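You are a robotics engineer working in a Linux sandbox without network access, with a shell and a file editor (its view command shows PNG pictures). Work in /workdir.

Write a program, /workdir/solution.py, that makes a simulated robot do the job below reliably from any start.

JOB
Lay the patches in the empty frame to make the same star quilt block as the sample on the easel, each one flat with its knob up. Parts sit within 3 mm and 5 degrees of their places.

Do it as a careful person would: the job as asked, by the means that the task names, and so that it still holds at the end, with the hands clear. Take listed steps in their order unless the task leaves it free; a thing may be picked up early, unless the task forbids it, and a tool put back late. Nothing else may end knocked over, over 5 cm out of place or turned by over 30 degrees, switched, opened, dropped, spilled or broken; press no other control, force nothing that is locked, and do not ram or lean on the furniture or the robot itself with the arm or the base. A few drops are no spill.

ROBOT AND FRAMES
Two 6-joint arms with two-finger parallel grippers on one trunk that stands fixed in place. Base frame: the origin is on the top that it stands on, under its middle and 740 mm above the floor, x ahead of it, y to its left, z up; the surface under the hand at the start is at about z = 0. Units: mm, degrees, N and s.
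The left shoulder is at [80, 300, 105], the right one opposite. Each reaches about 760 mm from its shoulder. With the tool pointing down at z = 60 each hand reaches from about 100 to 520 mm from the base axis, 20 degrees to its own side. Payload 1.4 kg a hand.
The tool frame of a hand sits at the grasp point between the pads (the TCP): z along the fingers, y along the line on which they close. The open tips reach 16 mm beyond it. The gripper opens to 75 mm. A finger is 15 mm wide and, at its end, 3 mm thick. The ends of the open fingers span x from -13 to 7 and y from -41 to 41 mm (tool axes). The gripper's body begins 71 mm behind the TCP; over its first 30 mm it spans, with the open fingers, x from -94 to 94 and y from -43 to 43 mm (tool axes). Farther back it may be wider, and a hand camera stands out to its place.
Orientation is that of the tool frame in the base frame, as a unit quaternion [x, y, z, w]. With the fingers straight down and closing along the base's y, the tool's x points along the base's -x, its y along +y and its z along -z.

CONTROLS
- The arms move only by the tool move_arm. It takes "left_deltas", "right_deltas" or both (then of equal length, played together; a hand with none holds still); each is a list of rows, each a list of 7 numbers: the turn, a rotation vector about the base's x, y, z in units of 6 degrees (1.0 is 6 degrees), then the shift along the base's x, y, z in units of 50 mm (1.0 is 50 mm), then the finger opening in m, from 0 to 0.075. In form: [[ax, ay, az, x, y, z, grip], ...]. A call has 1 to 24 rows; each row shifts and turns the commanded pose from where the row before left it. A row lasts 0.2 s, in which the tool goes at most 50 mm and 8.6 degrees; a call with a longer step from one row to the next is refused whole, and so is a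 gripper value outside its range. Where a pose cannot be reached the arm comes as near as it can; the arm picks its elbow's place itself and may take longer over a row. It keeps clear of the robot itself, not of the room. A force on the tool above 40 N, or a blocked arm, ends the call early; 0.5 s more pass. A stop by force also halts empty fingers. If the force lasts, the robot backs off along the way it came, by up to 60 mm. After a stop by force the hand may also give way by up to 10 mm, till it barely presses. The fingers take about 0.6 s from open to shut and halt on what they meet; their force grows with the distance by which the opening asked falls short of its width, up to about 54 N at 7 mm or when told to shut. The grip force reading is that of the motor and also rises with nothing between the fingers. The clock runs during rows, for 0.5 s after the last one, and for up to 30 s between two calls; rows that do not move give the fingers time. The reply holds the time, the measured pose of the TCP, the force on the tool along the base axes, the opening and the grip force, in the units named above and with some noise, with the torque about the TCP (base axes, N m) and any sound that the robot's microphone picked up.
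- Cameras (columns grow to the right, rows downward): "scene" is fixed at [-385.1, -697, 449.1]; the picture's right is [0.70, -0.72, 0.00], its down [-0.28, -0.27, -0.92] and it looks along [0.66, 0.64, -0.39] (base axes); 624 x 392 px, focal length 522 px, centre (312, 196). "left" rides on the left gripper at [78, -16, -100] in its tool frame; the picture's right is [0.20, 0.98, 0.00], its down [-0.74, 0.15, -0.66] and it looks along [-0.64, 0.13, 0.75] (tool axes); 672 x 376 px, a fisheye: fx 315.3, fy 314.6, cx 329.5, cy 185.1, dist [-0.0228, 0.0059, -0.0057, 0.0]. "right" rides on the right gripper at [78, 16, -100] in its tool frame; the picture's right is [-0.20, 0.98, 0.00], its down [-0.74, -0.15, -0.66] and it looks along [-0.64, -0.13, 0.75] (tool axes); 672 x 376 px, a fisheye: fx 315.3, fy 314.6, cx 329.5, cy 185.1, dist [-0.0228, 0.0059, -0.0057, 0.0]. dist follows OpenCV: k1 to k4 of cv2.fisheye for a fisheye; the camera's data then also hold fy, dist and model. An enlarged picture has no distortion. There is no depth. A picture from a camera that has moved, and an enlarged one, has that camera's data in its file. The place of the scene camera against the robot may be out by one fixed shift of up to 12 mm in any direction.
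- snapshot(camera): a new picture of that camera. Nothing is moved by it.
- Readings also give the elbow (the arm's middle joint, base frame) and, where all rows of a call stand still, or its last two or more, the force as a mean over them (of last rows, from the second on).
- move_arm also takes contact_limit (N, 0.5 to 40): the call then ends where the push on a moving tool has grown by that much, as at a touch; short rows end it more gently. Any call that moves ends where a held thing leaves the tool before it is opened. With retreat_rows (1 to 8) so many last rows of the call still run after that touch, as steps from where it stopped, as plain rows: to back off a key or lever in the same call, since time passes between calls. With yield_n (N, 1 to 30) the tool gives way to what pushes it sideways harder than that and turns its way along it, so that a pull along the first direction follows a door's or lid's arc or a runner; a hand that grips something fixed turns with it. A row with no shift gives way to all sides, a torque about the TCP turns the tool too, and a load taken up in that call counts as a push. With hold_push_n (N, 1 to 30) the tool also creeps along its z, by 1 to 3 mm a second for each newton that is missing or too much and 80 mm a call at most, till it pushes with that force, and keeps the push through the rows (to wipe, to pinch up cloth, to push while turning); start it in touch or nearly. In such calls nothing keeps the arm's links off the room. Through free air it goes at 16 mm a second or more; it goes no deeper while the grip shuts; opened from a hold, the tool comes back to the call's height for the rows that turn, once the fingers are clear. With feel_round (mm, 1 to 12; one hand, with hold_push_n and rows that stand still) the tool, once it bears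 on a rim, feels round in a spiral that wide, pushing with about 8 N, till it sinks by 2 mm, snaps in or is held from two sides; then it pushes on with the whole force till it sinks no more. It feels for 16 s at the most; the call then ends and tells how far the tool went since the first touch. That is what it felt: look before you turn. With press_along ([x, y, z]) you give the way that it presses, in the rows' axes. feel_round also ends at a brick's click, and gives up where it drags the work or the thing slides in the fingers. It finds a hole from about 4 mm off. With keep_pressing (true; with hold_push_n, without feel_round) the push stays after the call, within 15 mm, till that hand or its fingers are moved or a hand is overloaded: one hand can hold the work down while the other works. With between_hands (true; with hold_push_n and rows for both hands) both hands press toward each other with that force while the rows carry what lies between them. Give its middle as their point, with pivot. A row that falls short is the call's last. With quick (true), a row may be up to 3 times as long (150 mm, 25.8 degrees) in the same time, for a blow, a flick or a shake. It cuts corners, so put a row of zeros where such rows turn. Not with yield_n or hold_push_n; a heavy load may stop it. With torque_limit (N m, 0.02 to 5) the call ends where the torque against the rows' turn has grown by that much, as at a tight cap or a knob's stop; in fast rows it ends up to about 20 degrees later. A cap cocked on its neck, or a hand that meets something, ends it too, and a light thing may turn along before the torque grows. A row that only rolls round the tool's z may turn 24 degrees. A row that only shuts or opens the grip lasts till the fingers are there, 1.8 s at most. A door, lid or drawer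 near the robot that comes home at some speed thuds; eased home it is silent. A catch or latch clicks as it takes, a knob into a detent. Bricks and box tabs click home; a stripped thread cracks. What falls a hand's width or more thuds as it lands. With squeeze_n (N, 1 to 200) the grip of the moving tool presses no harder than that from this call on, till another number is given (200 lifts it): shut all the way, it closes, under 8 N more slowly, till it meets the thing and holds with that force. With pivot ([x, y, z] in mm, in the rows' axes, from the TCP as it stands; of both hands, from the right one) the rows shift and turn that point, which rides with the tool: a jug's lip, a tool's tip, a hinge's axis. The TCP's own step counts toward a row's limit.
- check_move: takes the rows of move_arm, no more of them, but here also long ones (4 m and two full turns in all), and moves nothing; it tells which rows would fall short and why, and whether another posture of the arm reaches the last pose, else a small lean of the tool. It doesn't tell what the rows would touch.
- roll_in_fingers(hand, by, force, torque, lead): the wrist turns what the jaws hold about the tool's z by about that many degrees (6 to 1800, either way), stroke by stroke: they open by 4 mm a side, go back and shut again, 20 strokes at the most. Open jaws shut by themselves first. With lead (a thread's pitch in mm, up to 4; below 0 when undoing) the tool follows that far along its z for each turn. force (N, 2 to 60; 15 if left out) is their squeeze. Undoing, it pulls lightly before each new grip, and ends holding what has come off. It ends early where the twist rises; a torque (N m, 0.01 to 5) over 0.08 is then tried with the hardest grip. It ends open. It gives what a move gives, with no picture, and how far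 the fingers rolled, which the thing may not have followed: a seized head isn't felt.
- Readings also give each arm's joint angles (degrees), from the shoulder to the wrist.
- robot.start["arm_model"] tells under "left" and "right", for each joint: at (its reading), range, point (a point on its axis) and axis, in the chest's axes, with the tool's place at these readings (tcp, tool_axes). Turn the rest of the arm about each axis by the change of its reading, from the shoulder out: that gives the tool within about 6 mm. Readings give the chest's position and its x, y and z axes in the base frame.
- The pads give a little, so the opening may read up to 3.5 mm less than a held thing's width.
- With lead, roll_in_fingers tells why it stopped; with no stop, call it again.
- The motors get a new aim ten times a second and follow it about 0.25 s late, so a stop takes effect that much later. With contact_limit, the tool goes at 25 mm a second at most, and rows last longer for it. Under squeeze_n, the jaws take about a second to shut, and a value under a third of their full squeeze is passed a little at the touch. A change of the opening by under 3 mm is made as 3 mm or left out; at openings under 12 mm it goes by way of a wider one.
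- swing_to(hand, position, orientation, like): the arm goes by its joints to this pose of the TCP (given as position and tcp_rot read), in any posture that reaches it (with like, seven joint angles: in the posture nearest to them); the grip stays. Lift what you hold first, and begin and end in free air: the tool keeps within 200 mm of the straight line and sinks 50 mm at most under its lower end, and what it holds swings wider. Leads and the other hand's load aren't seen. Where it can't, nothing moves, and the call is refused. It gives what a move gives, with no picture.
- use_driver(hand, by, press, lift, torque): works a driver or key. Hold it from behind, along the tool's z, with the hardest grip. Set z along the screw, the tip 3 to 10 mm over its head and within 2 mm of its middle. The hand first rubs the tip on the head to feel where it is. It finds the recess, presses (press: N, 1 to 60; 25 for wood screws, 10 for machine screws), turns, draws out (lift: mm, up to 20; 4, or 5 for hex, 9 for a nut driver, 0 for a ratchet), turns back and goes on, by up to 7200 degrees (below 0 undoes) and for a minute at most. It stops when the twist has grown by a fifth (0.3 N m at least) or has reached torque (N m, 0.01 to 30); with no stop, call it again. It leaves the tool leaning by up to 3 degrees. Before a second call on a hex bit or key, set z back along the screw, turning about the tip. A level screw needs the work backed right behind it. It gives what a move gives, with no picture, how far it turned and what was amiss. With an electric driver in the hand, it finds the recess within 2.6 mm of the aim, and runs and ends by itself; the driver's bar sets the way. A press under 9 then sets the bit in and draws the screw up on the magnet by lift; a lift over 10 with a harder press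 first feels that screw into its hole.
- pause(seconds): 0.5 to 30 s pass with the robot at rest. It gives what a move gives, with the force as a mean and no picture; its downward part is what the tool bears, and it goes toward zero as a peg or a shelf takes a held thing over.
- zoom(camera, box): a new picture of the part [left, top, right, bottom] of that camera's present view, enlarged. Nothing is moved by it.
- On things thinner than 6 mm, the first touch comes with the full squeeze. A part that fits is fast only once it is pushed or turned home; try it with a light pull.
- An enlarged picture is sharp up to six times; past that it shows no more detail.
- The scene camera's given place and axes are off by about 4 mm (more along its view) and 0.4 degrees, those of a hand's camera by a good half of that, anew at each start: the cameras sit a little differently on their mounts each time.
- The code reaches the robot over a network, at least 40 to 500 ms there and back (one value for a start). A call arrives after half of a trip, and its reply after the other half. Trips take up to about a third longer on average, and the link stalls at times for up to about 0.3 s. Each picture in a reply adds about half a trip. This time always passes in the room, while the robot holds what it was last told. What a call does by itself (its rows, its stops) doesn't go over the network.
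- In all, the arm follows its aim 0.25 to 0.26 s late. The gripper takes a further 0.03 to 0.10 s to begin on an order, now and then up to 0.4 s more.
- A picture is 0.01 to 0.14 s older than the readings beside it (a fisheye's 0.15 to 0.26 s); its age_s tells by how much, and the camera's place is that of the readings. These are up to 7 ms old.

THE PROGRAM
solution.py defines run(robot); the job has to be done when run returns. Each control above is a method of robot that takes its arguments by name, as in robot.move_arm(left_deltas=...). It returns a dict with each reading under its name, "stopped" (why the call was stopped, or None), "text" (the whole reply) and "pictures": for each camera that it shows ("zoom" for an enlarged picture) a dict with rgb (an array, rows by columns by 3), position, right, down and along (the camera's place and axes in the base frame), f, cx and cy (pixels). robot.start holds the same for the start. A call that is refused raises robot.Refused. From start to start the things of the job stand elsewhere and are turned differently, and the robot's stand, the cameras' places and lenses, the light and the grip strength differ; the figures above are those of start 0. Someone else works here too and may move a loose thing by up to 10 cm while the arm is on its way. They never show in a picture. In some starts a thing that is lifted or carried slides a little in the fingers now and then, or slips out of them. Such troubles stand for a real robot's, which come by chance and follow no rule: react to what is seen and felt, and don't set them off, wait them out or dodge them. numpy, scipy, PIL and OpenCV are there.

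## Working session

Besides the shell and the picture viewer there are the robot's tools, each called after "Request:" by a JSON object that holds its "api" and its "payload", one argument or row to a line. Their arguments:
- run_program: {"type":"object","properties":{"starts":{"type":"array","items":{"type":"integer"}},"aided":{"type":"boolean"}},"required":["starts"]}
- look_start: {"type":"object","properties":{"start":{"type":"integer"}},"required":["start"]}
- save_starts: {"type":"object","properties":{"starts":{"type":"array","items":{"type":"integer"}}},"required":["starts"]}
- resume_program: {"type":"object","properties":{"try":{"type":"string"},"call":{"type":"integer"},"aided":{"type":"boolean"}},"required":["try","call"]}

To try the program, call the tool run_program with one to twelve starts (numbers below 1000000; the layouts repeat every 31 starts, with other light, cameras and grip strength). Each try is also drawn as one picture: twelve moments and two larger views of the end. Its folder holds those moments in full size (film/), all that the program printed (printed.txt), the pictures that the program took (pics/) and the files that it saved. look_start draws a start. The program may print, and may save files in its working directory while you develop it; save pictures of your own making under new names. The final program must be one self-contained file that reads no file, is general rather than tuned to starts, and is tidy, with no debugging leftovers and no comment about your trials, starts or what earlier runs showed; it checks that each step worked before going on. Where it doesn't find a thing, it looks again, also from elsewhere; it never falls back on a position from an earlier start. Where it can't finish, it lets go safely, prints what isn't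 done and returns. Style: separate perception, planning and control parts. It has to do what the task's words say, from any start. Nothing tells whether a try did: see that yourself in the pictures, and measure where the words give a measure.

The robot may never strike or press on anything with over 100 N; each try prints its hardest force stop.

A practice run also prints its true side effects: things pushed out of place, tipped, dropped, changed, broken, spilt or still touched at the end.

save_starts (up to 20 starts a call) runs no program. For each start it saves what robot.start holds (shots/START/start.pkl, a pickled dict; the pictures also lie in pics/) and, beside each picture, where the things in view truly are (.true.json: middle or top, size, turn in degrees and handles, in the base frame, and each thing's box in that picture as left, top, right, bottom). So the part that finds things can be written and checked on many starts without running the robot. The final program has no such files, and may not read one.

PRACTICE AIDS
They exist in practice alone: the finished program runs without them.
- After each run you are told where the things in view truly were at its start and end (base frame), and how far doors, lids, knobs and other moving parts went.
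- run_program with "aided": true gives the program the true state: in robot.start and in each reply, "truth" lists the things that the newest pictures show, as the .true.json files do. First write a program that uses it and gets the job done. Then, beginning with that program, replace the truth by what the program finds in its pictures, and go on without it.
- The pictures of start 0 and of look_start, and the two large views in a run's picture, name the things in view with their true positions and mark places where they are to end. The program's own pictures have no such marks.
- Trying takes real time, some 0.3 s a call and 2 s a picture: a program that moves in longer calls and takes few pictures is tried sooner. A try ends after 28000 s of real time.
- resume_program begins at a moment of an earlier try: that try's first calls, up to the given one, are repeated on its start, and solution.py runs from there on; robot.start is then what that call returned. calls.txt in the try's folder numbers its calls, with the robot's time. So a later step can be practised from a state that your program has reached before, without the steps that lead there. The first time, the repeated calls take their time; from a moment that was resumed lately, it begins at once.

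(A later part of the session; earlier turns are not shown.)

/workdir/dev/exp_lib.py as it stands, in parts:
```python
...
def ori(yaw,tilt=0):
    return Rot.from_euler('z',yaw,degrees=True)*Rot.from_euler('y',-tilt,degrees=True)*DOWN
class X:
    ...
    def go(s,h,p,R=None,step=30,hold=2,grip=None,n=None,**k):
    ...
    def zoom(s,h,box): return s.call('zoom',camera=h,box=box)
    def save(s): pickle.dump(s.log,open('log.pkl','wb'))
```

View /workdir/dev/t.jpg

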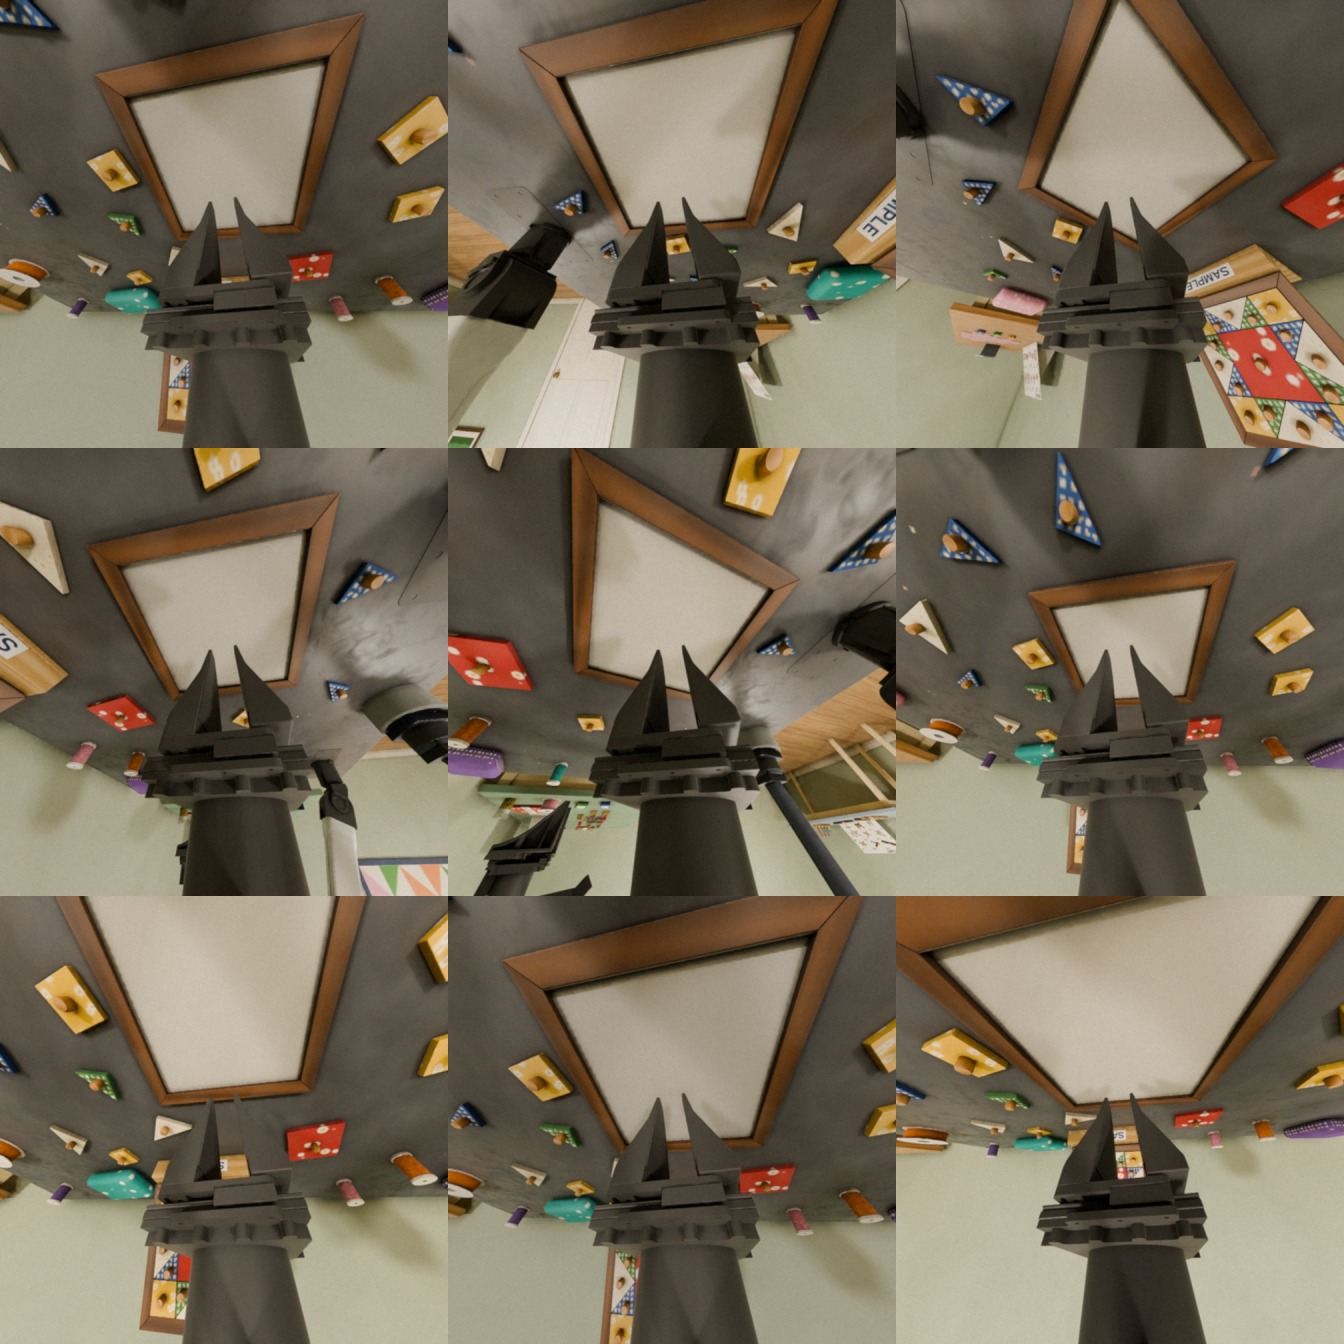

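```bash
cd /workdir; cat > dev/fit0.py <<'E'
import pickle,cv2,numpy as np,sys
from scipy.spatial.transform import Rotation as Rot
from scipy.optimize import least_squares
from scipy.ndimage import map_coordinates
np.set_printoptions(suppress=True,linewidth=200,precision=2)
log=pickle.load(open(sys.argv[1],'rb'))
C=np.array([310,-200,0.])
def proj(P,R,t,p):
    q=(P-t)@R
    return np.c_[q[:,0]/q[:,2]*p['f']+p['cx'],q[:,1]/q[:,2]*p['f']+p['cy']]
def model(d,t):
    inner,outer,zf,zt=d; S=[];S2=[];kind=[]
    for k in range(4):
        n=np.array([np.cos(k*np.pi/2),np.sin(k*np.pi/2),0]);u=np.array([-n[1],n[0],0])
        c=(t-C)@n
        for ty in (0,1):
            if ty==0: h,z=inner/2,(zf if c<inner/2 else zt)
            else: h,z=outer/2,(zt if c<outer/2 else 0)
            s=np.linspace(-h+4,h-4,40)
            P=C+n*h+s[:,None]*u+[0,0,z]; S.append(P);S2.append(P+n*1.0);kind+= [ty]*40
    return np.vstack(S),np.vstack(S2),np.array(kind)
def measure(p,R,t,d,rng):
    lab=cv2.GaussianBlur(cv2.cvtColor(p['rgb'],cv2.COLOR_RGB2LAB).astype(np.float32),(0,0),0.7)
    P,P2,kind=model(d,t); a=proj(P,R,t,p)
    tang=np.gradient(a.reshape(8,40,2),axis=1).reshape(-1,2); tang/=np.linalg.norm(tang,axis=1)[:,None]
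    n=np.c_[-tang[:,1],tang[:,0]]; n*=np.sign(((proj(P2,R,t,p)-a)*n).sum(1))[:,None]
    s=np.arange(-rng,rng+.1,.5); xy=a[:,None]+s[None,:,None]*n[:,None]
    ch=[map_coordinates(lab[:,:,c],[xy[...,1]-.5,xy[...,0]-.5],order=1,mode='nearest') for c in range(3)]
    v=np.where(kind[:,None]==0,ch[0],(ch[1]+ch[2])*2)
    g=-(v[:,2:]-v[:,:-2]); i=np.clip(g.argmax(1),1,g.shape[1]-2); r=np.arange(len(g))
    g0,g1,g2=g[r,i-1],g[r,i],g[r,i+1]; off=s[i+1]+.5*np.clip(.5*(g0-g2)/(g0-2*g1+g2-1e-9),-1,1)
    ok=(g1>np.where(kind==0,15,8))&(a>5).all(1)&(a<666).all(1)&(((P-t)@R)[:,2]>10)
    return a+off[:,None]*n,n,ok
def fit(p,d,R,t):
    for rng in (25,15,8,4,3):
        m,n,ok=measure(p,R,t,d,rng); P=model(d,t)[0]
        f=lambda x:((proj(P,Rot.from_rotvec(x[:3]/100).as_matrix()@R,t+x[3:],p)-m)*n).sum(1)[ok]
        r=least_squares(f,np.zeros(6),loss='cauchy',f_scale=rng/8)
        R=Rot.from_rotvec(r.x[:3]/100).as_matrix()@R;t=t+r.x[3:]
    return R,t,m,n,ok,np.median(abs(r.fun))
d=np.array([185,217,4,14.]); obs=[]
last=None
for name,k,r,cmd in log:
    if 'right_position' in r: last=r
    if name=='zoom':
        p=r['pictures']['zoom']; R0=np.c_[p['right'],p['down'],p['along']]; R0=Rot.from_matrix(R0).as_matrix()
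        obs.append([p,R0,p['position'],last,cmd,R0,p['position']])
for it in range(3):
    fits=[fit(o[0],d,o[5],o[6]) for o in obs]
    for o,f in zip(obs,fits): o[5],o[6]=f[:2]
    sel=[0]+list(range(40,len(obs)))
    def F(x):
        dd=np.array([x[0],217,x[1],14]); out=[]
        for j,i in enumerate(sel):
            R,t,m,n,ok,_=fits[i]; y=x[5+6*j:11+6*j]; p=dict(obs[i][0]); p['f']*=1+x[2]/100; p['cx']+=x[3]; p['cy']+=x[4]
            out.append(((proj(model(dd,t)[0],Rot.from_rotvec(y[:3]/100).as_matrix()@R,t+y[3:],p)-m)*n).sum(1)[ok])
        return np.concatenate(out)
    r=least_squares(F,np.r_[d[0],d[2],0,0,0,np.zeros(6*len(sel))],loss='cauchy',f_scale=.4,max_nfev=15)
    print(r.x[:5],np.median(abs(r.fun))); d[0],d[2]=r.x[:2]
out=[]
for o,f in zip(obs,fits):
    p,R0,t0,last,cmd,R,t=o
    tp=np.array(last['right_position']); tt=t+R@R0.T@(tp-t0)
    print(cmd['right'][0],'cam',t-t0,'tcp',tt-tp,'rot',Rot.from_matrix(R@R0.T).as_rotvec(degrees=True),f[4].sum(),round(f[5],2))
    out.append((last,R0,t0,R,t))
pickle.dump(out,open('dev/err14.pkl','wb'))
E
python3 dev/fit0.py runs/005_start14/log.pkl
```

```text
[180.08   9.18   1.17   0.17   3.35] 0.2048211025476414
[179.48   9.65   1.42  -0.14   3.74] 0.21379634834175187
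[179.46   9.67   1.48  -0.14   3.83] 0.2175856123066836
[ 310. -200.   90.] cam [ 2.57 -6.47  0.2 ] tcp [ 0.47 -5.82 -1.51] rot [-2.28  1.73  3.48] 246 0.23
[ 311. -200.   90.] cam [ 2.32 -6.56  0.25] tcp [ 0.31 -5.8  -1.41] rot [-2.25  1.69  3.52] 247 0.22
[ 312. -200.   90.] cam [ 2.22 -6.11  0.45] tcp [ 0.19 -5.28 -1.23] rot [-2.27  1.71  3.6 ] 247 0.25
[ 313. -200.   90.] cam [ 2.54 -5.99  0.46] tcp [ 0.6  -5.09 -1.17] rot [-2.26  1.65  3.61] 247 0.24
[ 314. -200.   90.] cam [ 2.29 -5.89  0.39] tcp [ 0.32 -5.03 -1.26] rot [-2.28  1.68  3.6 ] 248 0.2
[ 316. -200.   90.] cam [ 2.58 -5.73  0.49] tcp [ 0.57 -4.77 -1.2 ] rot [-2.27  1.7   3.63] 249 0.23
[ 315. -200.   90.] cam [ 2.53 -5.9   0.47] tcp [ 0.61 -5.   -1.16] rot [-2.27  1.66  3.6 ] 249 0.24
[ 314. -200.   90.] cam [ 2.57 -6.06  0.17] tcp [ 0.67 -5.22 -1.42] rot [-2.24  1.63  3.57] 250 0.26
[ 313. -200.   90.] cam [ 2.7  -6.38  0.15] tcp [ 0.75 -5.55 -1.47] rot [-2.23  1.65  3.53] 250 0.25
[ 312. -200.   90.] cam [ 2.84 -6.04  0.3 ] tcp [ 0.75 -5.28 -1.42] rot [-2.27  1.73  3.54] 247 0.25
[ 311. -200.   90.] cam [ 2.52 -6.53  0.45] tcp [ 0.55 -5.91 -1.14] rot [-2.3   1.67  3.49] 247 0.24
[ 310. -200.   90.] cam [ 2.67 -6.51  0.49] tcp [ 0.62 -5.91 -1.16] rot [-2.3   1.72  3.49] 247 0.23
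[ 308. -200.   90.] cam [ 2.8  -6.27  0.18] tcp [ 0.79 -5.78 -1.42] rot [-2.34  1.68  3.45] 247 0.25
[ 304. -200.   90.] cam [ 2.93 -6.89  0.16] tcp [ 0.85 -6.27 -1.51] rot [-2.22  1.7   3.4 ] 245 0.2
[ 304. -199.   90.] cam [ 2.72 -6.75  0.05] tcp [ 0.8  -6.27 -1.48] rot [-2.32  1.63  3.43] 243 0.26
[ 304. -198.   90.] cam [ 2.63 -6.65  0.14] tcp [ 0.81 -6.17 -1.31] rot [-2.31  1.57  3.42] 242 0.25
[ 304. -197.   90.] cam [ 2.72 -6.36  0.27] tcp [ 0.9  -6.   -1.17] rot [-2.4   1.58  3.43] 244 0.26
[ 304. -196.   90.] cam [ 2.88 -6.52  0.09] tcp [ 0.95 -6.11 -1.43] rot [-2.35  1.63  3.41] 244 0.23
[ 304. -194.   90.] cam [ 2.68 -6.7   0.1 ] tcp [ 0.89 -6.39 -1.31] rot [-2.42  1.57  3.41] 244 0.25
[ 304. -195.   90.] cam [ 2.57 -6.75  0.14] tcp [ 0.77 -6.26 -1.31] rot [-2.36  1.58  3.46] 244 0.25
[ 304. -196.   90.] cam [ 2.45 -6.51  0.1 ] tcp [ 0.69 -6.04 -1.32] rot [-2.4   1.57  3.5 ] 244 0.22
[ 304. -197.   90.] cam [ 2.4  -5.56  0.1 ] tcp [ 0.58 -4.92 -1.39] rot [-2.42  1.6   3.65] 244 0.23
[ 304. -198.   90.] cam [ 2.19 -5.56  0.11] tcp [ 0.33 -4.87 -1.41] rot [-2.36  1.62  3.63] 244 0.24
[ 304. -199.   90.] cam [ 2.32 -6.01 -0.03] tcp [ 0.48 -5.28 -1.54] rot [-2.33  1.62  3.62] 244 0.22
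[ 304. -200.   90.] cam [ 2.27 -5.99 -0.02] tcp [ 0.42 -5.16 -1.55] rot [-2.3   1.62  3.66] 244 0.27
[ 304. -202.   90.] cam [ 2.16 -5.66  0.22] tcp [ 0.37 -4.91 -1.25] rot [-2.36  1.6   3.66] 243 0.28
[ 304. -206.   90.] cam [ 2.42 -5.85  0.3 ] tcp [ 0.47 -5.01 -1.32] rot [-2.27  1.67  3.61] 244 0.22
[ 304. -206.   91.] cam [ 2.38 -5.72  0.25] tcp [ 0.48 -4.93 -1.32] rot [-2.29  1.64  3.6 ] 242 0.24
[ 304. -206.   92.] cam [ 2.29 -5.91  0.23] tcp [ 0.41 -5.04 -1.33] rot [-2.23  1.65  3.62] 243 0.21
[ 304. -206.   93.] cam [ 2.64 -5.8  -0.11] tcp [ 0.79 -5.07 -1.61] rot [-2.31  1.62  3.61] 243 0.25
[ 304. -206.   94.] cam [ 2.71 -5.94 -0.12] tcp [ 0.74 -5.09 -1.74] rot [-2.22  1.67  3.6 ] 245 0.24
[ 304. -206.   96.] cam [ 2.38 -6.    0.05] tcp [ 0.53 -5.25 -1.47] rot [-2.27  1.63  3.59] 245 0.26
[ 304. -206.   95.] cam [ 2.28 -5.65  0.14] tcp [ 0.35 -5.06 -1.41] rot [-2.38  1.68  3.59] 245 0.25
[ 304. -206.   94.] cam [ 2.39 -5.76  0.15] tcp [ 0.45 -5.03 -1.43] rot [-2.28  1.66  3.58] 245 0.22
[ 304. -206.   93.] cam [ 2.49 -5.92  0.21] tcp [ 0.5  -5.12 -1.41] rot [-2.25  1.69  3.59] 245 0.24
[ 304. -206.   92.] cam [ 2.41 -5.91  0.45] tcp [ 0.41 -5.15 -1.18] rot [-2.28  1.69  3.57] 244 0.22
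[ 304. -206.   91.] cam [ 2.5  -5.99  0.15] tcp [ 0.54 -5.27 -1.45] rot [-2.31  1.67  3.58] 244 0.25
[ 304. -206.   90.] cam [ 2.51 -5.72  0.33] tcp [ 0.54 -5.13 -1.27] rot [-2.36  1.67  3.53] 244 0.24
[ 304. -206.   88.] cam [ 2.53 -5.61  0.3 ] tcp [ 0.59 -4.93 -1.29] rot [-2.36  1.67  3.6 ] 243 0.24
[ 304. -206.   84.] cam [ 2.68 -5.84  0.41] tcp [ 0.67 -5.2  -1.23] rot [-2.34  1.68  3.53] 243 0.24
[ 304. -206.   84.] cam [-7.29  2.92 -7.77] tcp [-4.83 -1.54 -4.51] rot [-2.06  1.39  3.44] 230 0.23
[ 304. -206.   84.] cam [-7.17 -7.99 -1.79] tcp [-5.57 -6.91 -1.8 ] rot [-0.86  1.31  3.35] 202 0.34
[ 304. -206.   84.] cam [ 2.7  -6.73  0.28] tcp [ 0.75 -6.2  -1.29] rot [-2.28  1.66  3.39] 242 0.25
[ 304. -206.   84.] cam [ 8.89 -5.89  2.79] tcp [ 4.   -6.64 -0.57] rot [-2.5   1.35  3.33] 193 0.18
[ 304. -206.   84.] cam [11.   -0.34  3.39] tcp [ 4.87 -4.69 -0.58] rot [-2.86  0.9   3.43] 225 0.22
[ 304. -206.   84.] cam [9.73 3.72 2.16] tcp [ 4.18 -3.31 -1.31] rot [-3.05  0.75  3.36] 222 0.18
[ 304. -206.   84.] cam [ 2.48 -6.08  0.3 ] tcp [ 0.55 -5.11 -1.32] rot [-2.26  1.67  3.67] 242 0.24
[ 250. -200.   90.] cam [-0.99 -8.23 -1.43] tcp [-1.43 -7.73 -1.86] rot [-2.42  0.82  3.48] 246 0.33
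[ 380. -200.   90.] cam [ 1.27 -4.78  1.  ] tcp [-0.69 -3.62 -0.7 ] rot [-2.15  1.7   3.65] 207 0.22
[ 310. -120.   90.] cam [ 3.06 -7.2  -1.48] tcp [ 1.99 -7.58 -2.23] rot [-2.86  1.18  3.48] 228 0.18
[ 310. -280.   90.] cam [ 2.47 -5.35  1.45] tcp [-0.48 -3.19 -1.11] rot [-1.46  2.23  3.55] 233 0.2
[ 310. -200.  130.] cam [ 3.   -6.13  0.32] tcp [ 0.86 -5.62 -1.4 ] rot [-2.33  1.76  3.43] 261 0.22
[ 310. -200.   50.] cam [ 3.03 -6.84  0.52] tcp [ 1.14 -6.35 -1.02] rot [-2.36  1.64  3.42] 220 0.21
[ 310. -200.   70.] cam [ 3.43 -4.7   1.14] tcp [ 1.61 -4.45  0.33] rot [-1.54  1.47  3.94] 226 0.26
[ 310. -200.   70.] cam [ 1.9  -8.46 -1.34] tcp [ 0.35 -7.32 -3.58] rot [-3.01  1.76  3.01] 226 0.2
[ 310. -200.   70.] cam [-0.38 -9.68 -3.55] tcp [-0.99 -8.37 -5.45] rot [-3.6   1.42  2.15] 225 0.33
```

```bash
cd /workdir; cat dev/exp_lib.py > solution.py; cat >> solution.py <<'E'
def run(robot):
    x=X(robot); h='right'; B=[180,0,480,260]
    x.go(h,[380,-100,60],ori(0),grip=0.03); x.zoom(h,B); x.zoom(h,[250,40,400,190])
    x.go(h,[380,-100,60],ori(45),grip=0.03); x.zoom(h,[250,40,400,190])
    x.go(h,[288,-345,60],ori(0),grip=0.03); x.zoom(h,B)
    x.go(h,[288,-345,45],ori(0),grip=0.03); x.zoom(h,B);x.zoom(h,[250,40,400,190])
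    x.go(h,[381,-385,45],ori(0),grip=0.03); x.zoom(h,B);x.zoom(h,[250,40,400,190])
    x.go(h,[221,-485,45],ori(0),grip=0.03); x.zoom(h,B);x.zoom(h,[220,20,430,230])
    x.go(h,[320,-505,45],ori(0),grip=0.03); x.zoom(h,B);x.zoom(h,[250,40,400,190])
    x.go(h,[320,-505,100],ori(0),grip=0.0);x.zoom(h,[270,80,390,200])
    x.save()
E
```

```text
(no output)
```

Request:
{"api": "run_program", "payload": {
  "starts": [14],
  "aided": true
}}

```text
start 14: the program ran to its end; ended at 18 s after 21 calls; force stops 0; side effects: none; picture: runs/006_start14/film.png
truly, at the start (base frame, mm): centre patch middle [538.0, -59.0, 11.0], turned -170.0 degrees; blue point patch middle [320.0, -511.0, 11.0], turned 160.0 degrees; blue point patch middle [164.0, -356.0, 11.0], turned -58.0 degrees; green point patch middle [207.0, -633.0, 11.0], turned 154.0 degrees; green point patch middle [381.0, -392.0, 11.0], turned 167.0 degrees; large triangle patch middle [319.0, 244.0, 11.0], turned 92.0 degrees; large triangle patch middle [221.0, -492.0, 11.0], turned -27.0 degrees; large triangle patch middle [493.0, -529.0, 11.0], turned 175.0 degrees; large triangle patch middle [468.0, -324.0, 11.0], turned -73.0 degrees; corner patch middle [288.0, -352.0, 11.0], turned -79.0 degrees; corner patch middle [291.0, -3.0, 11.0], turned 138.0 degrees; corner patch middle [388.0, 55.0, 11.0], turned -165.0 degrees; corner patch middle [553.0, -458.0, 11.0], turned 16.0 degrees; thread spool middle [460.0, 330.0, 25.0], turned -90.0 degrees; ribbon reel middle [290.0, 350.0, 14.0], turned -90.0 degrees; empty frame middle [310.0, -200.0, 7.0], turned -90.0 degrees
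truly, at the end (base frame, mm): centre patch middle [538.0, -59.0, 11.0], turned -170.0 degrees; blue point patch middle [320.0, -511.0, 11.0], turned 160.0 degrees; blue point patch middle [164.0, -356.0, 11.0], turned -58.0 degrees; green point patch middle [207.0, -633.0, 11.0], turned 154.0 degrees; green point patch middle [381.0, -392.0, 11.0], turned 167.0 degrees; large triangle patch middle [319.0, 244.0, 11.0], turned 92.0 degrees; large triangle patch middle [221.0, -492.0, 11.0], turned -27.0 degrees; large triangle patch middle [493.0, -529.0, 11.0], turned 175.0 degrees; large triangle patch middle [468.0, -324.0, 11.0], turned -73.0 degrees; corner patch middle [288.0, -352.0, 11.0], turned -79.0 degrees; corner patch middle [388.0, 55.0, 11.0], turned -165.0 degrees; corner patch middle [553.0, -458.0, 11.0], turned 16.0 degrees; thread spool middle [460.0, 330.0, 25.0], turned -90.0 degrees; ribbon reel middle [290.0, 350.0, 14.0], turned -90.0 degrees; fabric bundle middle [300.0, -750.0, 18.0], turned -6.0 degrees; fabric bundle middle [660.0, 320.0, 18.0], turned -100.0 degrees
cmd [ 380. -100.   60.] err [-1.   0.2  1.6] [0.23 0.11 0.  ] F [-3.09, -1.52, -0.78] [28.8, 32.9, 0.0, 76.6, 70.5, 89.8, 28.8] 30.0  []
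cmd [ 380. -100.   60.] err [ 0.7 -0.4 -0.3] [ 0.    0.   -0.08] F [2.4, 1.29, 0.51] [33.3, 34.5, 0.0, 74.4, 71.1, 90.0, -11.7] 30.0  []
cmd [ 288. -345.   60.] err [0.1 0.9 0.2] [-0.34  0.11  0.11] F [2.88, -0.27, 0.34] [-9.0, 2.8, 0.0, 116.6, 60.6, 90.3, -9.1] 30.0  []
cmd [ 288. -345.   45.] err [0.7 0.6 2.7] [-0.34 -0.46  0.11] F [0.1, 0.09, 1.61] [-9.0, 3.3, 0.0, 119.0, 57.2, 90.3, -9.1] 30.0  []
cmd [ 381. -385.   45.] err [-0.4  0.4 -0.2] [-0.34 -0.46  0.11] F [-3.7, 1.39, -0.84] [-12.9, 24.0, 0.0, 93.7, 61.8, 90.3, -13.0] 30.0  []
cmd [ 221. -485.   45.] err [-0.9 -0.4  0. ] [-0.34  0.34  0.11] F [2.34, -2.01, 0.23] [-41.9, 3.9, 0.0, 119.2, 57.0, 90.6, -42.0] 30.0  []
cmd [ 320. -505.   45.] err [-0.9 -0.8  1. ] [-0.69 -0.11  0.23] F [-3.93, 2.19, -1.5] [-33.9, 22.3, 0.0, 95.9, 61.3, 90.5, -34.1] 30.0  []
cmd [ 320. -505.  100.] err [-1.2 -0.3 -1.7] [0.   0.34 0.  ] F [-1.28, 0.87, -1.48] [-34.0, 21.1, 0.0, 85.6, 73.6, 90.2, -34.1] 0.0  []
```

```bash
cd /workdir; cat > dev/sheet.py <<'E'
import cv2,numpy as np,glob,sys
# sheet.py rundir size cols idx...
fs=sorted(glob.glob(sys.argv[1]+'/pics/*zoom.png')); S=int(sys.argv[2]); C=int(sys.argv[3])
idx=[]
for a in sys.argv[4:]:
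    if ':' in a: idx+=list(range(len(fs)))[slice(*[int(v) if v else None for v in a.split(':')])]
    else: idx.append(int(a))
a=[]
for i in idx:
    im=cv2.resize(cv2.imread(fs[i]),(S,S),interpolation=cv2.INTER_AREA); cv2.putText(im,f'{i}:'+fs[i].split('/')[-1][:-9],(4,18),0,0.6,(255,0,255),2); a.append(im)
while len(a)%C: a.append(a[0]*0)
cv2.imwrite('dev/t.jpg',np.vstack([np.hstack(a[i:i+C]) for i in range(0,len(a),C)]),[1,90])
E
python3 dev/sheet.py $(ls -d runs/*|tail -1) 600 3 1 2 5 7 9 11 12 3 10
```

```text
(no output)
```

View /workdir/dev/t.jpg

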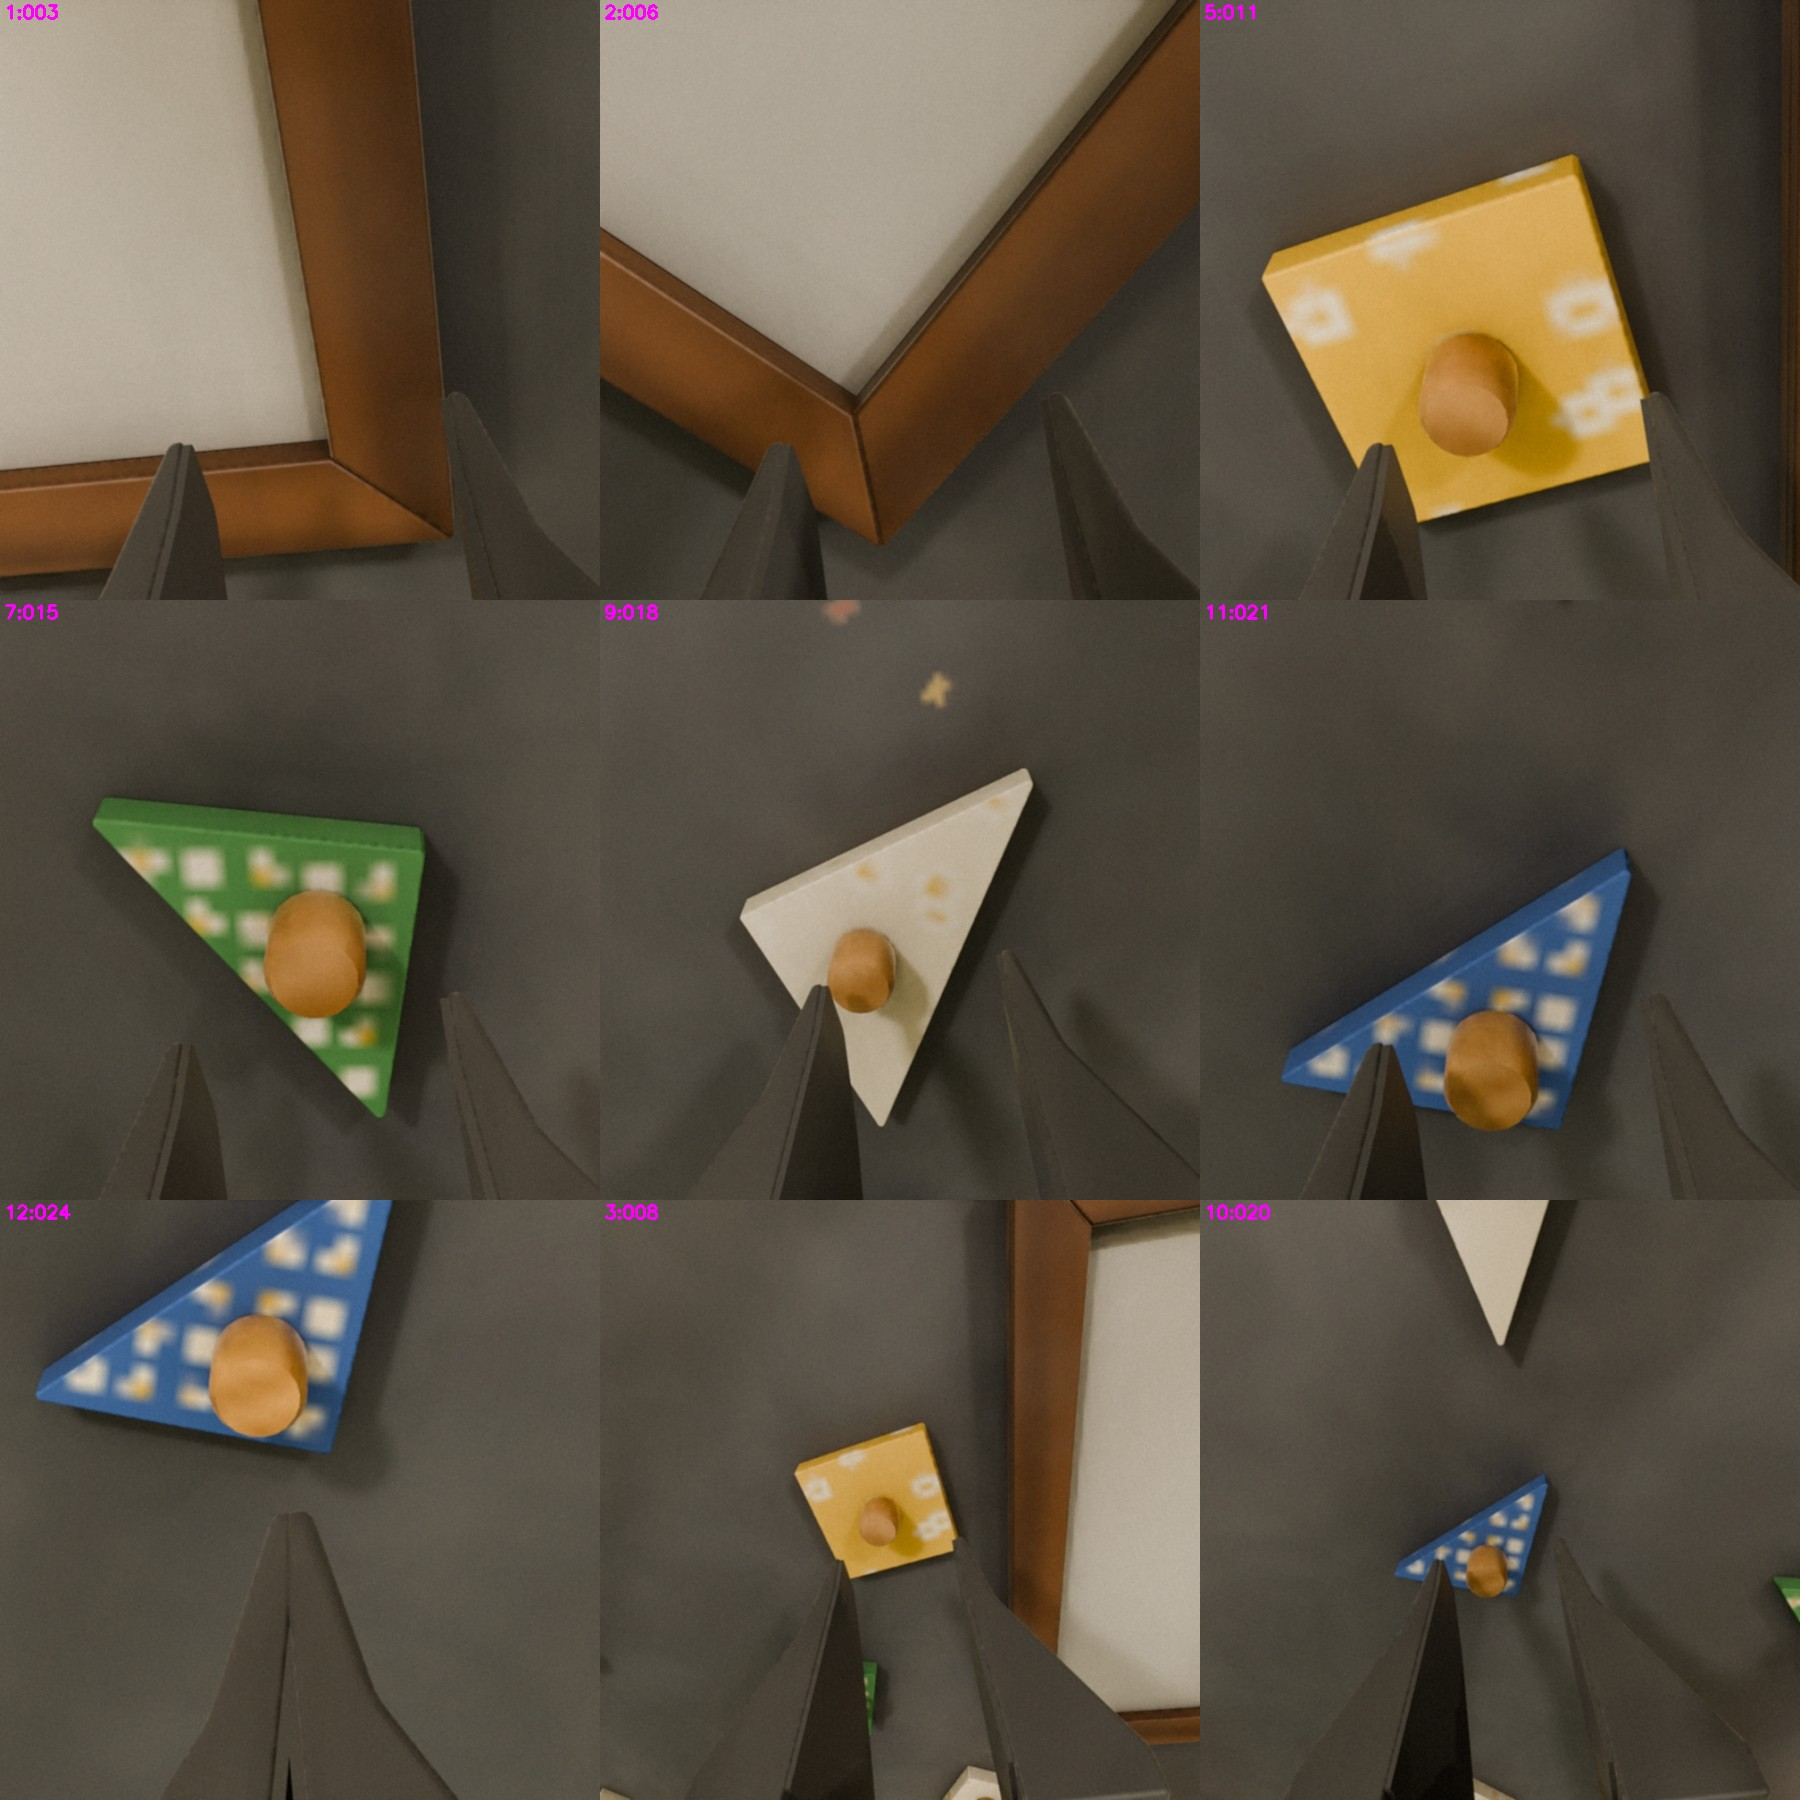

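```bash
cd /workdir; cat > dev/kin.py <<'E'
import numpy as np
from scipy.spatial.transform import Rotation as Rot
def se3(R=np.eye(3), p=(0,0,0)):
    T=np.eye(4); T[:3,:3]=R; T[:3,3]=p; return T
def rot(v):
    a=np.linalg.norm(v)
    if a<1e-12: return np.eye(3)
    x,y,z=np.asarray(v)/a; K=np.array([[0,-z,y],[z,0,-x],[-y,x,0]])
    return np.eye(3)+np.sin(a)*K+(1-np.cos(a))*K@K
def log(R): return Rot.from_matrix(R).as_rotvec()
J=[0,1,3,4,5,6]
class Kin:
    def __init__(s,start,h):
        m=start['arm_model'][h]; c=np.array(start['chest position'])
        s.at=np.radians(np.array(m['at'])[J]); s.lim=np.radians(np.array(m['range'])[J])
        s.pt=np.array(m['point'])[J]+c; a=np.array(m['axis'])[J]; s.ax=a/np.linalg.norm(a,axis=1)[:,None]
        s.T0=se3(Rot.from_matrix(np.array(m['tool_axes']).T).as_matrix(),np.array(m['tcp'])+c)
    def fk(s,q):
        T=np.eye(4); P=[];A=[]
        for i in range(6):
            P.append(T[:3,:3]@s.pt[i]+T[:3,3]); A.append(T[:3,:3]@s.ax[i])
            R=rot(s.ax[i]*(q[i]-s.at[i])); T=T@se3(R,s.pt[i]-R@s.pt[i])
        T=T@s.T0; P=np.array(P);A=np.array(A)
        return T,np.vstack([np.cross(A,T[:3,3]-P).T,A.T]),P
    def ik(s,T,q):
        q=np.array(q,float)
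        for _ in range(30):
            F,Jm,_=s.fk(q); e=np.r_[T[:3,3]-F[:3,3],log(T[:3,:3]@F[:3,:3].T)]
            W=np.r_[1,1,1,200,200,200.]
            if np.abs(e*W).max()<1e-3: return q
            A=Jm*W[:,None]; d=np.linalg.solve(A.T@A+1*np.eye(6),A.T@(e*W)); q+=d*min(1,.5/np.abs(d).max())
        return None
E
cat dev/exp_lib.py dev/kin.py > solution.py; cat >> solution.py <<'E'
def run(robot):
    x=X(robot); h='right'; K=Kin(robot.start,h)
    x.go(h,[330,-150,70],ori(0),grip=0.02)
    q=K.ik(se3(ori(0).as_matrix(),[330,-150,70]),K.at)
    for j in range(6):
        u=[.07,.07,.07,.12,.12,.2][j]
        for d in [6,1,1,1,1,1,1,-1,-1,-1,-1,-1,-1,-1,-1,-1,-1,-1,-1,-4,4]:
            q[j]+=np.radians(d*u); T=K.fk(q)[0]
            x.go(h,T[:3,3],Rot.from_matrix(T[:3,:3]),hold=1)
    x.save()
E
```

```text
(no output)
```

Request:
{"api": "run_program", "payload": {
  "starts": [14]
}}

```text
start 14: the program ran to its end; ended at 128 s after 127 calls; force stops 0; side effects: none; picture: runs/007_start14/film.png
truly, at the start (base frame, mm): centre patch middle [538.0, -59.0, 11.0], turned -170.0 degrees; blue point patch middle [320.0, -511.0, 11.0], turned 160.0 degrees; blue point patch middle [164.0, -356.0, 11.0], turned -58.0 degrees; green point patch middle [207.0, -633.0, 11.0], turned 154.0 degrees; green point patch middle [381.0, -392.0, 11.0], turned 167.0 degrees; large triangle patch middle [319.0, 244.0, 11.0], turned 92.0 degrees; large triangle patch middle [221.0, -492.0, 11.0], turned -27.0 degrees; large triangle patch middle [493.0, -529.0, 11.0], turned 175.0 degrees; large triangle patch middle [468.0, -324.0, 11.0], turned -73.0 degrees; corner patch middle [288.0, -352.0, 11.0], turned -79.0 degrees; corner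 patch middle [291.0, -3.0, 11.0], turned 138.0 degrees; corner patch middle [388.0, 55.0, 11.0], turned -165.0 degrees; corner patch middle [553.0, -458.0, 11.0], turned 16.0 degrees; thread spool middle [460.0, 330.0, 25.0], turned -90.0 degrees; ribbon reel middle [290.0, 350.0, 14.0], turned -90.0 degrees; empty frame middle [310.0, -200.0, 7.0], turned -90.0 degrees
truly, at the end (base frame, mm): centre patch middle [538.0, -59.0, 11.0], turned -170.0 degrees; blue point patch middle [320.0, -511.0, 11.0], turned 160.0 degrees; blue point patch middle [145.0, -227.0, 11.0], turned 64.0 degrees; blue point patch middle [164.0, -356.0, 11.0], turned -58.0 degrees; green point patch middle [207.0, -633.0, 11.0], turned 154.0 degrees; green point patch middle [239.0, 87.0, 11.0], turned -56.0 degrees; green point patch middle [381.0, -392.0, 11.0], turned 167.0 degrees; large triangle patch middle [319.0, 244.0, 11.0], turned 92.0 degrees; large triangle patch middle [221.0, -492.0, 11.0], turned -27.0 degrees; large triangle patch middle [493.0, -529.0, 11.0], turned 175.0 degrees; large triangle patch middle [468.0, -324.0, 11.0], turned -73.0 degrees; corner patch middle [288.0, -352.0, 11.0], turned -79.0 degrees; corner patch middle [291.0, -3.0, 11.0], turned 138.0 degrees; corner patch middle [388.0, 55.0, 11.0], turned -165.0 degrees; corner patch middle [553.0, -458.0, 11.0], turned 16.0 degrees; empty frame middle [310.0, -200.0, 7.0], turned -90.0 degrees
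6.6, 65.7, 89.9, 26.9] 20.5  []
cmd [ 330.  -148.6   70. ] err [ 0.5 -0.2  0.2] [ 0.11 -0.    0.42] F [1.0, 0.2, 0.2] [25.5, 17.7, 0.0, 96.6, 65.7, 89.9, 26.9] 20.5  []
cmd [ 330.  -148.5   70. ] err [ 0.3 -0.1  0.2] [ 0.11 -0.    0.28] F [0.1, -0.4, -0.1] [25.5, 17.7, 0.0, 96.6, 65.7, 89.9, 27.2] 20.5  []
cmd [ 330.  -148.3   70. ] err [0.2 0.1 0.1] [0.   0.11 0.14] F [-4.5, -2.5, -0.4] [25.5, 17.7, 0.0, 96.6, 65.7, 89.9, 27.6] 20.5  []
cmd [ 330.  -148.2   70. ] err [0.2 0.2 0.1] [ 0.11 -0.    0.34] F [-0.4, -0.6, 0.1] [25.6, 17.7, 0.0, 96.6, 65.7, 89.9, 27.6] 20.5  []
cmd [ 330.  -148.3   70. ] err [0.2 0.3 0.1] [ 0.11 -0.    0.14] F [0.4, -0.6, 0.0] [25.6, 17.7, 0.0, 96.6, 65.7, 89.9, 27.6] 20.5  []
cmd [ 330.  -148.5   70. ] err [0.2 0.5 0.1] [ 0.11 -0.   -0.06] F [-0.5, -0.2, 0.1] [25.6, 17.7, 0.0, 96.6, 65.7, 89.9, 27.6] 20.5  []
cmd [ 330.  -148.6   70. ] err [0.2 0.6 0.1] [ 0.11 -0.   -0.26] F [0.1, -0.1, -0.1] [25.5, 17.7, 0.0, 96.6, 65.7, 89.9, 27.6] 20.5  []
cmd [ 330.  -148.8   70. ] err [0.1 0.7 0.1] [ 0.11 -0.   -0.12] F [0.0, 0.2, -0.4] [25.6, 17.7, 0.0, 96.6, 65.7, 89.9, 27.3] 20.5  []
cmd [ 330.  -148.9   70. ] err [-0.1  0.4 -0.2] [ 0.    0.11 -0.32] F [0.8, -0.5, -0.4] [25.5, 17.7, 0.0, 96.7, 65.7, 89.9, 27.2] 20.5  []
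cmd [ 330.  -149.1   70. ] err [-0.5  0.3 -0.3] [ 0.    0.11 -0.18] F [-1.3, 0.3, 0.4] [25.6, 17.7, 0.0, 96.7, 65.7, 89.9, 27.0] 20.5  []
cmd [ 330.  -149.2   70. ] err [-0.2 -0.1 -0.4] [ 0.    0.11 -0.38] F [-1.4, -0.2, -0.4] [25.5, 17.7, 0.0, 96.7, 65.7, 89.9, 26.8] 20.5  []
cmd [ 330.  -149.4   70. ] err [-0.1  0.3 -0.3] [ 0.    0.11 -0.35] F [-2.3, -1.4, -0.2] [25.5, 17.7, 0.0, 96.7, 65.7, 89.9, 26.6] 20.5  []
cmd [ 330.  -149.5   70. ] err [-0.1  0.4 -0.2] [ 0.    0.11 -0.55] F [-1.1, 0.5, -0.6] [25.5, 17.7, 0.0, 96.7, 65.7, 89.9, 26.6] 20.5  []
cmd [ 330.  -149.7   70. ] err [-0.   0.2 -0.2] [ 0.    0.11 -0.29] F [0.3, -0.2, 0.5] [25.5, 17.7, 0.0, 96.7, 65.7, 89.9, 26.2] 20.5  []
cmd [ 330.  -149.8   70. ] err [-0.1  0.3 -0.2] [ 0.    0.11 -0.03] F [0.1, -0.5, 0.2] [25.5, 17.7, 0.0, 96.7, 65.7, 89.9, 25.9] 20.5  []
cmd [ 330. -150.   70.] err [-0.1  0.5 -0.2] [-0.    0.11 -0.23] F [-0.2, -1.1, -0.2] [25.5, 17.7, 0.0, 96.7, 65.7, 89.9, 25.9] 20.5  []
cmd [ 330.  -150.6   70. ] err [-0.2  0.  -0.2] [-0.    0.11 -0.23] F [0.3, 0.5, 0.2] [25.5, 17.7, 0.0, 96.7, 65.7, 89.9, 24.9] 20.5  []
cmd [ 330. -150.   70.] err [-0.2 -0.3 -0.2] [-0.    0.11  0.23] F [0.5, 0.0, 0.0] [25.5, 17.7, 0.0, 96.7, 65.7, 89.9, 25.3] 20.5  []
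```

```bash
cd /workdir; cat > dev/an1.py <<'E'
import pickle,sys; sys.path.insert(0,'dev')
from kin import *
np.set_printoptions(suppress=True,linewidth=200,precision=2)
L=pickle.load(open(sys.argv[1]+'/log.pkl','rb')); K=Kin(L[0][2],'right')
rows=[]
for name,k,r,cmd in L[1:]:
    qc=K.ik(se3(Rot.from_quat(cmd['right'][1]).as_matrix(),cmd['right'][0]),K.at)
    T=se3(Rot.from_quat(r['right_tcp_rot']).as_matrix(),r['right_position'])
    qj=np.radians(np.array(r['right_joint angles'])[J]); F,Jm,_=K.fk(qj)
    e=np.r_[T[:3,3]-F[:3,3],log(T[:3,:3]@F[:3,:3].T)]
    W=np.r_[[1/.05]*3,[1/6e-4]*3]; A=np.vstack([Jm*W[:,None],np.eye(6)/5e-4]); q=qj+np.linalg.lstsq(A,np.r_[e*W,np.zeros(6)],rcond=None)[0]
    rows.append((np.degrees(qc),np.degrees(q),e))
print(np.array([r[2] for r in rows]).mean(0),np.array([r[2] for r in rows]).std(0))
for j in range(6):
    R=rows[21*j:21*j+22]; z=R[0][0][j]
    print('joint',j); print(' cmd',np.array([r[0][j]-z for r in R])); print(' act',np.array([r[1][j]-z for r in R])); print(' others drift',np.ptp([r[1] for r in R],axis=0))
E
python3 dev/an1.py $(ls -d runs/*|tail -1)
```

```text
[ 0.07  0.08 -0.2  -0.    0.   -0.  ] [0.22 0.2  0.2  0.   0.   0.  ]
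joint 0
 cmd [ 0.    0.42  0.49  0.56  0.63  0.7   0.77  0.84  0.77  0.7   0.63  0.56  0.49  0.42  0.35  0.28  0.21  0.14  0.07  0.   -0.28  0.  ]
 act [-0.03  0.26  0.26  0.41  0.43  0.43  0.71  0.69  0.71  0.72  0.65  0.65  0.59  0.6   0.48  0.4   0.4   0.38  0.38  0.27 -0.01  0.09]
 others drift [0.75 0.28 0.48 0.4  0.53 0.39]
joint 1
 cmd [ 0.    0.42  0.49  0.56  0.63  0.7   0.77  0.84  0.77  0.7   0.63  0.56  0.49  0.42  0.35  0.28  0.21  0.14  0.07  0.   -0.28  0.  ]
 act [0.08 0.09 0.2  0.2  0.2  0.76 0.76 0.77 0.77 0.77 0.76 0.78 0.78 0.69 0.69 0.69 0.69 0.68 0.22 0.19 0.17 0.18]
 others drift [0.26 0.7  0.36 0.47 0.25 0.2 ]
joint 2
 cmd [ 0.    0.42  0.49  0.56  0.63  0.7   0.77  0.84  0.77  0.7   0.63  0.56  0.49  0.42  0.35  0.28  0.21  0.14  0.07 -0.   -0.28 -0.  ]
 act [ 0.16  0.4   0.41  0.71  0.67  0.69  0.69  0.98  0.97  0.97  0.81  0.6   0.6   0.35  0.35  0.26  0.26  0.24  0.09 -0.1  -0.12 -0.15]
 others drift [0.17 0.24 1.13 0.42 0.14 0.23]
joint 3
 cmd [ 0.    0.72  0.84  0.96  1.08  1.2   1.32  1.44  1.32  1.2   1.08  0.96  0.84  0.72  0.6   0.48  0.36  0.24  0.12 -0.   -0.48 -0.  ]
 act [-0.    0.7   0.76  0.84  0.84  1.55  1.55  1.55  1.55  1.55  1.28  1.17  1.22  0.9   0.9   0.89  0.36  0.4   0.35  0.36 -0.03  0.04]
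 others drift [0.2  0.25 0.36 1.58 0.25 0.16]
joint 4
 cmd [ 0.    0.72  0.84  0.96  1.08  1.2   1.32  1.44  1.32  1.2   1.08  0.96  0.84  0.72  0.6   0.48  0.36  0.24  0.12 -0.   -0.48 -0.  ]
 act [ 0.22  0.48  0.79  0.78  0.79  1.1   1.11  1.27  1.28  1.26  1.26  1.26  1.27  0.92  0.91  0.85  0.85  0.55  0.56  0.12 -0.12 -0.1 ]
 others drift [0.22 0.08 0.29 0.49 1.4  0.17]
joint 5
 cmd [ 0.   1.2  1.4  1.6  1.8  2.   2.2  2.4  2.2  2.   1.8  1.6  1.4  1.2  1.   0.8  0.6  0.4  0.2 -0.  -0.8 -0. ]
 act [ 0.05  0.79  1.06  1.33  1.33  1.65  2.04  2.05  2.05  2.05  2.05  1.75  1.67  1.42  1.27  1.08  1.08  0.65  0.3   0.3  -0.64 -0.26]
 others drift [0.11 0.03 0.15 0.04 0.05 2.69]
```

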